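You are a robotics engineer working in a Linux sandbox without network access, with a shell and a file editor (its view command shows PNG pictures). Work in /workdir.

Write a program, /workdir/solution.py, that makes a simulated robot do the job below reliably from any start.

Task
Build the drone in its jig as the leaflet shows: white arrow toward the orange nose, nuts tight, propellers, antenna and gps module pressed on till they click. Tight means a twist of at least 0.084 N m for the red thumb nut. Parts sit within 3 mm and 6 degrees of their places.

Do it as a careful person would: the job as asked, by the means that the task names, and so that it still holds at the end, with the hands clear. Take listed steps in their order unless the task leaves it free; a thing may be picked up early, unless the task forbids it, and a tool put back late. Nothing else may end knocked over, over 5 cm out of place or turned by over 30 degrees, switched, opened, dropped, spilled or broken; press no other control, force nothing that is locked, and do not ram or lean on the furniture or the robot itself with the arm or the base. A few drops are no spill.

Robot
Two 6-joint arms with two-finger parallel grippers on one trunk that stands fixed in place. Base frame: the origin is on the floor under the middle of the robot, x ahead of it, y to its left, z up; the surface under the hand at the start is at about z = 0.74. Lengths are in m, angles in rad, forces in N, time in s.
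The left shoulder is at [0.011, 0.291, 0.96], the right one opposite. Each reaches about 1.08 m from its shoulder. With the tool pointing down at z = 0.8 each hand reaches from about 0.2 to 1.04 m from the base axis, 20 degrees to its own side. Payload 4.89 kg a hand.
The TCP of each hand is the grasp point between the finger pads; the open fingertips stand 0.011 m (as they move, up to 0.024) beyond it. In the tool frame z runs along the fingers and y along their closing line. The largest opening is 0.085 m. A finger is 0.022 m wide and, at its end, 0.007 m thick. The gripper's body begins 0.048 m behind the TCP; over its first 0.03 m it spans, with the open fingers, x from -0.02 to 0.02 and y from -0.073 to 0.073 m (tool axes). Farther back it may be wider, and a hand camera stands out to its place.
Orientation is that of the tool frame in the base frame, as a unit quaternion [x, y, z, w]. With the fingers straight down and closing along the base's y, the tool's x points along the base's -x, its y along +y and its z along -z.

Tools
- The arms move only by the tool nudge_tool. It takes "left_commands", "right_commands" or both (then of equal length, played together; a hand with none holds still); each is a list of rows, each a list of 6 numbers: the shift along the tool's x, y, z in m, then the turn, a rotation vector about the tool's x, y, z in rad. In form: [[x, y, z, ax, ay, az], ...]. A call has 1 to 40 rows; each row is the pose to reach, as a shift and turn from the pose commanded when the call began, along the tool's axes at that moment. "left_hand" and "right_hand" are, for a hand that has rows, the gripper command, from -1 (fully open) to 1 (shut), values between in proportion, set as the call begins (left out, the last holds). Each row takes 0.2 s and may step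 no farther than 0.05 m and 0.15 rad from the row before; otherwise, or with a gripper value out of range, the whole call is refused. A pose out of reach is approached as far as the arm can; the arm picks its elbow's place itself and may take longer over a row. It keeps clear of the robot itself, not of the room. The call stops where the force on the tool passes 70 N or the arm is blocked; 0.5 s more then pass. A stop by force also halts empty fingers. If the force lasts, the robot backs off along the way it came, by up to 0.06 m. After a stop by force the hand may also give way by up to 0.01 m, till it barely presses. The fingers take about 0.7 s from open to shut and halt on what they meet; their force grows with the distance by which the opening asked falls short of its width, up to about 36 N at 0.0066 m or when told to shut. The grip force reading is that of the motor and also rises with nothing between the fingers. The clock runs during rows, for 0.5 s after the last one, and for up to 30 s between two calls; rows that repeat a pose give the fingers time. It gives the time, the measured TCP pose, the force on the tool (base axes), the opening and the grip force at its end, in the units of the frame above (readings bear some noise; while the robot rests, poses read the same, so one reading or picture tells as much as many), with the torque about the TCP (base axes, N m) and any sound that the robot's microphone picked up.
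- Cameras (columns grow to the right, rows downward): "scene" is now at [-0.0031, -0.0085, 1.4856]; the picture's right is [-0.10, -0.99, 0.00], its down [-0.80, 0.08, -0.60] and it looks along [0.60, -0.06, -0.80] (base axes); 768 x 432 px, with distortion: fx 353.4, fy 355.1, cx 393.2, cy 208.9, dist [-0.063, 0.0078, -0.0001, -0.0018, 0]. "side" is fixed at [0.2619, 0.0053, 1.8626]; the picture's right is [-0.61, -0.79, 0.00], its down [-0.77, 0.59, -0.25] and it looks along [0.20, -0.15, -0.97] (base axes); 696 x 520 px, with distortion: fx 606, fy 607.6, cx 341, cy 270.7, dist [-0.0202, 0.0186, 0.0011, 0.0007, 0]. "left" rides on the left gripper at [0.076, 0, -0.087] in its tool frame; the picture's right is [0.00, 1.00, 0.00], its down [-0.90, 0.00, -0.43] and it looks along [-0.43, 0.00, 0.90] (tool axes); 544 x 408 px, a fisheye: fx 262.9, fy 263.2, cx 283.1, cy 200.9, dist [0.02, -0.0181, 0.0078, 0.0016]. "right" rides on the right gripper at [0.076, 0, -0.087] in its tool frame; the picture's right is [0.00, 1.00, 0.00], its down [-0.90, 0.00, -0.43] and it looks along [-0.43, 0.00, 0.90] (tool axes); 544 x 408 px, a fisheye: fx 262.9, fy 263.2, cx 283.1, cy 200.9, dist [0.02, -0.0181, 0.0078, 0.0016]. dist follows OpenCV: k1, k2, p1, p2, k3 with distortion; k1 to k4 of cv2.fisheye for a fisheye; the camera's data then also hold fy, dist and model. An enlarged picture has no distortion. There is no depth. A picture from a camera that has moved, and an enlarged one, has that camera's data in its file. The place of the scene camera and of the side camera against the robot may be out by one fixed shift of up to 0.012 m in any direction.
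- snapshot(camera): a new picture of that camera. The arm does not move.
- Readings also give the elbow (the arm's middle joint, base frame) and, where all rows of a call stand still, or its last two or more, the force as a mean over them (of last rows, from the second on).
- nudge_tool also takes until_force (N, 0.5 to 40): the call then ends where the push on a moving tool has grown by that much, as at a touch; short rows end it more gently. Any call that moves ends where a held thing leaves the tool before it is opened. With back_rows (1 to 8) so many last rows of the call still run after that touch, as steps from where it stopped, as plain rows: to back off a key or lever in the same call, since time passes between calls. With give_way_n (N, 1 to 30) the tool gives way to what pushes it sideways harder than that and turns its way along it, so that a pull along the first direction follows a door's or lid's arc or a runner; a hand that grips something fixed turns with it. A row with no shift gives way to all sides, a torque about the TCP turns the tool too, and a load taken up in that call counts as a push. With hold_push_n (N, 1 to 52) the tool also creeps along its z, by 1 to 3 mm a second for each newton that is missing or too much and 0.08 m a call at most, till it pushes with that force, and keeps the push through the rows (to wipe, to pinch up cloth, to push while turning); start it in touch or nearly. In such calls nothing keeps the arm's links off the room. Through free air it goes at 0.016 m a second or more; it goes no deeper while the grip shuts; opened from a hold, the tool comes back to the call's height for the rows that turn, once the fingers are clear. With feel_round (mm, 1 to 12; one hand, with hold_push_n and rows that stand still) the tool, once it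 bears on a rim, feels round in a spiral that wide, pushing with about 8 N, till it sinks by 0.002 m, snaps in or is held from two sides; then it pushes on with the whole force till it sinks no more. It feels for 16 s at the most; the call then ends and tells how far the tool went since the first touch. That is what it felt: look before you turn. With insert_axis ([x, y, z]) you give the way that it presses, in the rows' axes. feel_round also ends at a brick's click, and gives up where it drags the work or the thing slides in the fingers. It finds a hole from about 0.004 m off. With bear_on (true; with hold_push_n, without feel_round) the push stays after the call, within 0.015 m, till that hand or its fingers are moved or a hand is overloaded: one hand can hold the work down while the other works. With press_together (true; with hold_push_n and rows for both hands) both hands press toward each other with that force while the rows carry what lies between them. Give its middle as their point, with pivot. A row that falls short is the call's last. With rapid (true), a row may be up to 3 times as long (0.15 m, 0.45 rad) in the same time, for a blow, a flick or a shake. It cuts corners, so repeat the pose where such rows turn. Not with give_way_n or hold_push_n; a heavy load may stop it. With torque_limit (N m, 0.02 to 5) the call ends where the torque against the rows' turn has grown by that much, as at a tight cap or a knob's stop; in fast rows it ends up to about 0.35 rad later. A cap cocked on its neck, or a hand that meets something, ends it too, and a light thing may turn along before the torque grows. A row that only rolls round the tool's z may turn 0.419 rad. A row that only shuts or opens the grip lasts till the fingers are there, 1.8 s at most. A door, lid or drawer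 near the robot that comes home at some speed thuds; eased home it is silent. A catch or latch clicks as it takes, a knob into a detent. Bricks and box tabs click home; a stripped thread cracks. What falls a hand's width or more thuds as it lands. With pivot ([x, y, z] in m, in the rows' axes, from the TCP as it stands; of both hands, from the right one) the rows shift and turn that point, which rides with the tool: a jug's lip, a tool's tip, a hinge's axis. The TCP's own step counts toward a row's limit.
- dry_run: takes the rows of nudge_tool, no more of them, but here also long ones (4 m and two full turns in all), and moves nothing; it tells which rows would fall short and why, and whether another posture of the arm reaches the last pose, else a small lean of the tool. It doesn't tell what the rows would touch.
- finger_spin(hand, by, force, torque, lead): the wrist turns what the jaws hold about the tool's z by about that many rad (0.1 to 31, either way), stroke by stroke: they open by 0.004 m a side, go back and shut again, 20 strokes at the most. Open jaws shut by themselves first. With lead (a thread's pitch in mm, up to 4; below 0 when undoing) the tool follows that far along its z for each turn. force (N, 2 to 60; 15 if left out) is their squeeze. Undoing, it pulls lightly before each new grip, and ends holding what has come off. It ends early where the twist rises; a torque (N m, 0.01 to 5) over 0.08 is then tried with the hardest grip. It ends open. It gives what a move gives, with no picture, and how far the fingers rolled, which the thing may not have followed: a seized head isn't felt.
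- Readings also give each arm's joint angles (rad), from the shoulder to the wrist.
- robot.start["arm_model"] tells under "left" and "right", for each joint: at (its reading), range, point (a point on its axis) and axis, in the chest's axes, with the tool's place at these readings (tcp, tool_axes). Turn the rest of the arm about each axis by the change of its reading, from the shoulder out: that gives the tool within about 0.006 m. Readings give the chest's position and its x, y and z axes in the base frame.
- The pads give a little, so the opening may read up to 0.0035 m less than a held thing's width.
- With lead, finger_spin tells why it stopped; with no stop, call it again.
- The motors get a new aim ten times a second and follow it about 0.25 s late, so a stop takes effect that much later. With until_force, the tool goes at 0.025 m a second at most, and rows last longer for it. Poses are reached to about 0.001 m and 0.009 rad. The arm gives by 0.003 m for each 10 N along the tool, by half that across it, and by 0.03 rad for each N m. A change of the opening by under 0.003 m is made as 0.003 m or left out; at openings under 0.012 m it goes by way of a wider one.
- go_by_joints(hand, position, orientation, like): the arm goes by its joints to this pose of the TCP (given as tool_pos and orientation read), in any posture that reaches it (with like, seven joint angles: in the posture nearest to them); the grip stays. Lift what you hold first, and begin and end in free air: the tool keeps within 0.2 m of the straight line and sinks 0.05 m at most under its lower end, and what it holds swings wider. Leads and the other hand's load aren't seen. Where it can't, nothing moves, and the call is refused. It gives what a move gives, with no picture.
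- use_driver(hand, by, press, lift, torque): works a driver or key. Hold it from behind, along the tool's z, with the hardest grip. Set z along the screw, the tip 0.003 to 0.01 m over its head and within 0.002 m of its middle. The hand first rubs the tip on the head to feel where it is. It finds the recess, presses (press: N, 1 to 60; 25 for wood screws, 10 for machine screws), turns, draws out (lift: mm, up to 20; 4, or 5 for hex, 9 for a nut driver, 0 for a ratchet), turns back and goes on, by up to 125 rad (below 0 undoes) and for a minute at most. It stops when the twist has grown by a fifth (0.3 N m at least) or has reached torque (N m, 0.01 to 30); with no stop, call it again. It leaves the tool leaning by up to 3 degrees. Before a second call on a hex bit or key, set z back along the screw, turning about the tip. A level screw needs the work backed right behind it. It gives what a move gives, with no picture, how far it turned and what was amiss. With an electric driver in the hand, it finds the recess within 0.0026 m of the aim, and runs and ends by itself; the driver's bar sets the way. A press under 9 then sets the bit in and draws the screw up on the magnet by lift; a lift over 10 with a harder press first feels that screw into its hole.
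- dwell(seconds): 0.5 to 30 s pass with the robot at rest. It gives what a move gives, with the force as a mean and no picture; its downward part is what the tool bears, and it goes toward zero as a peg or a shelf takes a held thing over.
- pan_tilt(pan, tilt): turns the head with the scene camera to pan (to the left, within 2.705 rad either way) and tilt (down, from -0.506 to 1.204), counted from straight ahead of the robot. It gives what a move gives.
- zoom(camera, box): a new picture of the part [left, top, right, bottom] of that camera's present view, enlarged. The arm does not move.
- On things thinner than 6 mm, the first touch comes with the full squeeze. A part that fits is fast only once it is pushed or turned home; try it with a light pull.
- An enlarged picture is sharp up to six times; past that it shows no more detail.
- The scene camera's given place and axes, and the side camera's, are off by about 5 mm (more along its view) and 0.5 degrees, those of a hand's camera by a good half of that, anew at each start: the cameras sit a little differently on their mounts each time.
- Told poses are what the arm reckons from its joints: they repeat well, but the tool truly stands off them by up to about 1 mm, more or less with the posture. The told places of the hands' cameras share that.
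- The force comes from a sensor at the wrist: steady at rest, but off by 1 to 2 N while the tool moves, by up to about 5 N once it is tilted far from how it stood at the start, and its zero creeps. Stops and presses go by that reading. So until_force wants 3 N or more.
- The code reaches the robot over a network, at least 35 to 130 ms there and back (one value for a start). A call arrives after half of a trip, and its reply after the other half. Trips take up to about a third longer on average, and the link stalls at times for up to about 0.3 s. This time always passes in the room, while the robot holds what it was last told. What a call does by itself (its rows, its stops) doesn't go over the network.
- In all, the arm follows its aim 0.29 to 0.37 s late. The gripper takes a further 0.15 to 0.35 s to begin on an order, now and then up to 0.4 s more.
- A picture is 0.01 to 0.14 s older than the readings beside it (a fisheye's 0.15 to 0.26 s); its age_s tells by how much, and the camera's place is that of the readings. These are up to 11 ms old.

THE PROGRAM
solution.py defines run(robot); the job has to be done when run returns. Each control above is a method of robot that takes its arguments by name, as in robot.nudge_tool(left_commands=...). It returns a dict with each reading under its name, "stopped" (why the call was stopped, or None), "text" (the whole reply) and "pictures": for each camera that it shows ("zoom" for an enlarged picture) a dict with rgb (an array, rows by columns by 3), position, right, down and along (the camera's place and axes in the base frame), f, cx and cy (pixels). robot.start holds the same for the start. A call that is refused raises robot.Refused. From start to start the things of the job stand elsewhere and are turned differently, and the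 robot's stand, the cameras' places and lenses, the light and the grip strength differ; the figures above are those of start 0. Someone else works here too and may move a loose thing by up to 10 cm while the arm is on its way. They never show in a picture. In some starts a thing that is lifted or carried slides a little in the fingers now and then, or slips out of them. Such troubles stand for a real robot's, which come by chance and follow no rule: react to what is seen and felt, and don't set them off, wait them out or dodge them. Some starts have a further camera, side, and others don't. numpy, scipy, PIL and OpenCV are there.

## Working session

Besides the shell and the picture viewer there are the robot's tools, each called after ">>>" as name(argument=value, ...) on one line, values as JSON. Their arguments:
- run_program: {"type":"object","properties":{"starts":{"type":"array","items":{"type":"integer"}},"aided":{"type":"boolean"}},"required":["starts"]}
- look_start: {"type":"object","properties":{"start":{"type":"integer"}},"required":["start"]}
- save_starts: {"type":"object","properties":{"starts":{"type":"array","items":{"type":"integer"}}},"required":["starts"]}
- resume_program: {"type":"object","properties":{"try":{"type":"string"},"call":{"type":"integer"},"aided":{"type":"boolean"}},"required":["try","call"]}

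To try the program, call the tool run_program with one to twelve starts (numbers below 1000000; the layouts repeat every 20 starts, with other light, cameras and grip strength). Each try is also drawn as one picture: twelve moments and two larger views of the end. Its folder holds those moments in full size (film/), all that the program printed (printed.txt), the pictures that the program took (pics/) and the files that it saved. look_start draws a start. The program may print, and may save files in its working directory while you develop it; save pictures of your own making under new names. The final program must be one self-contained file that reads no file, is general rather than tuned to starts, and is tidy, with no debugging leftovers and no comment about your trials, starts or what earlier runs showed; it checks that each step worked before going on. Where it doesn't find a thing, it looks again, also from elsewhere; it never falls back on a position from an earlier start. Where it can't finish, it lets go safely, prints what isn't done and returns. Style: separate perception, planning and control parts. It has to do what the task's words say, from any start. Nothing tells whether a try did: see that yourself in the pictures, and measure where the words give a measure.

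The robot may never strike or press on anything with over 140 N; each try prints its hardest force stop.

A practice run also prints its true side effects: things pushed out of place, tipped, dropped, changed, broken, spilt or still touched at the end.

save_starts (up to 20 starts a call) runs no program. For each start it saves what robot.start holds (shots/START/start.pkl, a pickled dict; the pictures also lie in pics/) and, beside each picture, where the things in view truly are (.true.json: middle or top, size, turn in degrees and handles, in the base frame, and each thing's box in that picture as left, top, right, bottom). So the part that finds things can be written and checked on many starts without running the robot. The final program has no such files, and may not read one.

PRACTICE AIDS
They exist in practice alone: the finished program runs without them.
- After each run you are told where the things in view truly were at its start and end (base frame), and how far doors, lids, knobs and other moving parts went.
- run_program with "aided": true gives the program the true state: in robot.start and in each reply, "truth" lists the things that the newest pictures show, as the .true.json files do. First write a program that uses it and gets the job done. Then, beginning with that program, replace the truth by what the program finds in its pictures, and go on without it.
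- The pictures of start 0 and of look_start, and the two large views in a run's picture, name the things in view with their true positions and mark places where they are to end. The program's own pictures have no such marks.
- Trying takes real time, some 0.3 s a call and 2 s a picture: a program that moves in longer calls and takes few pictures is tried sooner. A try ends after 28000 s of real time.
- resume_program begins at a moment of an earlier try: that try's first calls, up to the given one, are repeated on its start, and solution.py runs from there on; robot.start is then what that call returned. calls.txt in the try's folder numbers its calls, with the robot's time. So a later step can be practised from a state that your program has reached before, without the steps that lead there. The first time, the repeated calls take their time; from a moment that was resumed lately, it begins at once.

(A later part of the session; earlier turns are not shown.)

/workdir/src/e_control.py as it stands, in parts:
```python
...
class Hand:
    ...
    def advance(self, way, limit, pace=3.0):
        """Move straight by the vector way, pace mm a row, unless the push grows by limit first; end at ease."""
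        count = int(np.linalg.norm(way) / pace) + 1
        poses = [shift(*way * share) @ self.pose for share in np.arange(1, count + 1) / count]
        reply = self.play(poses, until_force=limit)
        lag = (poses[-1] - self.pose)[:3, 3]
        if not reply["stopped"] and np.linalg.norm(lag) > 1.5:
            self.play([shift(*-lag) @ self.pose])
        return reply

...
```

```bash
cd /workdir; grep -v 'follow<\|set_fingers\|  File\|^    ' runs/013_start0/log.txt | sed 's/\(\.[0-9][0-9]\)[0-9]*/\1/g; s/until_force//' | cut -c1-140 | awk '/=== ant/{p=1} p' | head -70
```

```text
[222] === antenna right at (470.3,-490.8,750.0 y0.0 l0.0) cost 8.5 cpu 1 real 84
[224]    fit best<locate antenna v[224] (470.6,-491.3,748.8 y-0.0 l0.0) s0.90/99 d(0.29 -0.03 -1.19 | -0.0 -0.0 -0.0)
[226]    fit best<locate antenna v[224, 226] (470.4,-491.4,748.3 y-0.1 l0.2) s0.91/219 d(-0.08 -0.14 -0.54 | -0.1 0.2 -0.0)
[228] t323 r advance<pick r5 {'': 6} -> (471.2,-491.4,821.6 y179.8 l0.5) F[-0.5, 0.0, 0.7] w25.9 
[230]    plan Grip(x=0, tips=49, side=3.14, width=15.8, cost=0.0, lift=2.0) lift 0.0 cost 8.5
[232]    fit set_in<do tail mount v[232] (626.3,-119.1,770.4 y-0.1 l1.3) s1.00/39 d(-0.46 0.20 -0.08 | 0.0 -0.1 0.0)
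[234]    fit line_up<set_in antenna v[234] (646.0,-120.0,796.4 y-0.3 l1.5) s0.92/106 d(-0.07 0.29 0.08 | -0.6 -0.2 -0.0)
[234]    fit line_up<set_in tail mount v[232, 234] (626.3,-119.1,770.5 y-0.1 l1.3) s1.00/59 d(-0.01 -0.02 0.03 | 0.0 -0.0 -0.0)
[236] t335 r advance<set_in r6 {'': 4} -> (647.5,-120.1,861.6 y179.8 l1.6) F[0.1, -0.3, 0.7] w16.1 
[237] t338 r advance<set_in r12 {'': 4} -> (647.7,-120.1,851.2 y179.8 l1.6) F[0.2, -0.2, 1.1] w16.1 
[237] gap -1.09
[238] t340 r advance<set_in r6 {'': 28} -> (648.2,-120.0,849.1 y179.7 l1.4) F[-0.5, -1.9, 15.9] w16.1 
[238]    TEXT heard: snap
[239] t341 r advance<set_in r1  -> (648.4,-120.1,849.4 y179.8 l1.5) F[-0.2, 0.0, 2.9] w16.1 
[239] gap -2.88
[242]    fit set_in<do antenna v[242] (645.4,-119.2,778.3 y-0.1 l3.2) s0.95/120 d(-0.05 -0.09 -0.74 | 0.0 1.9 0.0)
[242] === yellow propeller left at (546.2,223.3,750.0 y103.6 l0.0) cost 8.0 cpu 2 real 144
[245]    fit best<locate yellow propeller v[245] (548.7,221.6,748.9 y105.0 l9.4) s0.82/73 d(-1.40 -2.21 -1.12 | -7.9 5.1 0.3)
[247]    fit best<locate yellow propeller v[245, 247] (546.1,222.7,748.5 y105.0 l0.8) s0.87/153 d(0.61 -0.14 -0.29 | 0.0 -0.8 0.0)
[249] t354 l advance<pick r3 {'': 6} -> (546.3,222.0,781.2 y179.9 l0.7) F[-0.5, 0.4, -0.1] w24.8 
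[251]    plan Grip(x=0, tips=8.5, side=1.30, width=14.9, cost=0.0, lift=1) lift 0.0 cost 8.0
[253]    fit set_in<do motor arm v[253] (627.9,-151.3,762.5 y-44.6 l0.8) s0.78/188 d(0.50 -0.09 -0.69 | 0.6 0.3 0.7)
[255]    fit line_up<set_in yellow propeller v[255] (672.5,-194.1,795.9 y105.6 l2.8) s0.75/63 d(1.05 -0.41 0.37 | 2.8 1.3 0.2)
[255]    fit line_up<set_in motor arm v[253, 255] (627.9,-151.4,762.3 y-44.6 l0.8) s0.72/231 d(0.07 -0.03 -0.19 | -0.0 0.0 -0.0)
[257]    fit line_up<set_in yellow propeller v[257] (672.6,-195.2,794.6 y105.2 l0.9) s0.70/63 d(0.10 0.04 0.05 | 0.4 -0.0 -0.0)
[257]    fit line_up<set_in motor arm v[253, 257] (627.9,-151.4,762.2 y-44.6 l0.8) s0.69/233 d(0.10 -0.08 -0.29 | -0.0 0.0 0.0)
[259] t367 l advance<set_in r6 {'': 4} -> (670.4,-198.7,819.3 y179.9 l3.7) F[0.7, -0.1, 0.3] w14.7 
[260] t369 l advance<set_in r7 {'': 4} -> (670.7,-199.1,816.4 y179.9 l3.7) F[-0.4, 0.0, 2.1] w14.7 STOP row 7 (left hand): touch
[260] gap 1.89
[261] t372 l advance<set_in r8 {'': 28} -> (671.1,-199.4,815.2 y-179.7 l4.0) F[-1.4, 0.3, 18.3] w14.7 
[262] t372 l advance<set_in r1  -> (671.2,-199.3,816.1 y-179.7 l3.9) F[-0.6, -0.8, 2.4] w14.7 
[262] gap 1.60
[265]    fit set_in<do yellow propeller v[265] (672.5,-196.1,783.5 y105.4 l0.5) s0.95/79 d(-0.55 -0.03 1.15 | 0.1 0.2 0.0)
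[265] === pink propeller right at (549.1,-538.8,750.0 y16.4 l0.0) cost 9.5 cpu 2 real 243
[268]    fit best<locate pink propeller v[268] (550.8,-539.7,748.5 y16.6 l6.1) s0.92/75 d(1.54 -0.53 -1.54 | -2.4 -5.6 0.0)
[270]    fit best<locate pink propeller v[268, 270] (549.0,-539.5,748.8 y16.6 l0.2) s0.88/155 d(0.21 0.06 0.37 | 0.2 0.0 -0.0)
[272] t385 r advance<pick r3 {'': 6} -> (549.0,-539.9,781.3 y-178.5 l0.4) F[-0.2, 0.0, 0.3] w25.5 
[274]    plan Grip(x=0, tips=8.5, side=2.87, width=14.9, cost=0.0, lift=1) lift 0.0 cost 9.5
[275] MISHAP the right hand was stopped: stopped in row 5 (right hand): the held thing left the tool; the commanded pose is now the measured
[275] Traceback (most recent call last):
<run_path>.Mishap: the right hand was stopped: stopped in row 5 (right hand): the held thing left the tool; the commanded pose is now the me

[275] END cpu 2 real 267
```

```bash
cd /workdir; grep '^\[27[0-5]\]' runs/013_start0/log.txt | cut -c1-170 | head -9; cd dev; K=0.8 C=3 python3 fv.py 013 234 242 253 257 265 270; ls ../runs/013_start0/film
```

```text
[270]    fit best<locate pink propeller v[268, 270] (549.0,-539.5,748.8 y16.6 l0.2) s0.88/155 d(0.21 0.06 0.37 | 0.2 0.0 -0.0)
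[271] t384 r follow<pick r3  -> (549.0,-539.7,793.5 y-178.5 l0.4) F[-0.4, -0.3, 0.7] w25.5 
[272] t385 r advance<pick r3 {'until_force': 6} -> (549.0,-539.9,781.3 y-178.5 l0.4) F[-0.2, 0.0, 0.3] w25.5 
[273] t387 r set_fingers<pick r1 {'right_hand': 1.0} -> (549.0,-539.9,781.3 y-178.5 l0.4) F[0.0, -0.1, 0.5] w14.7 
[274] t388 r follow<pick r3  -> (548.9,-539.7,803.2 y-178.5 l0.4) F[0.2, 0.4, -0.2] w14.7 
[274]    plan Grip(x=0, tips=8.5, side=2.8797932657906435, width=14.9, cost=0.0, lift=1) lift 0.0 cost 9.5
[275] t390 r follow<travel r17  -> (588.0,-421.7,813.7 y-179.0 l0.3) F[0.1, -0.2, 0.7] w0.0 STOP row 5 (right hand): the held thing left the tool
[275] MISHAP the right hand was stopped: stopped in row 5 (right hand): the held thing left the tool; the commanded pose is now the measured one
[275] Traceback (most recent call last):
00_289s.png
01_305s.png
02_305s.png
03_321s.png
04_321s.png
05_340s.png
06_340s.png
07_360s.png
08_360s.png
09_380s.png
10_380s.png
11_390s.png
```

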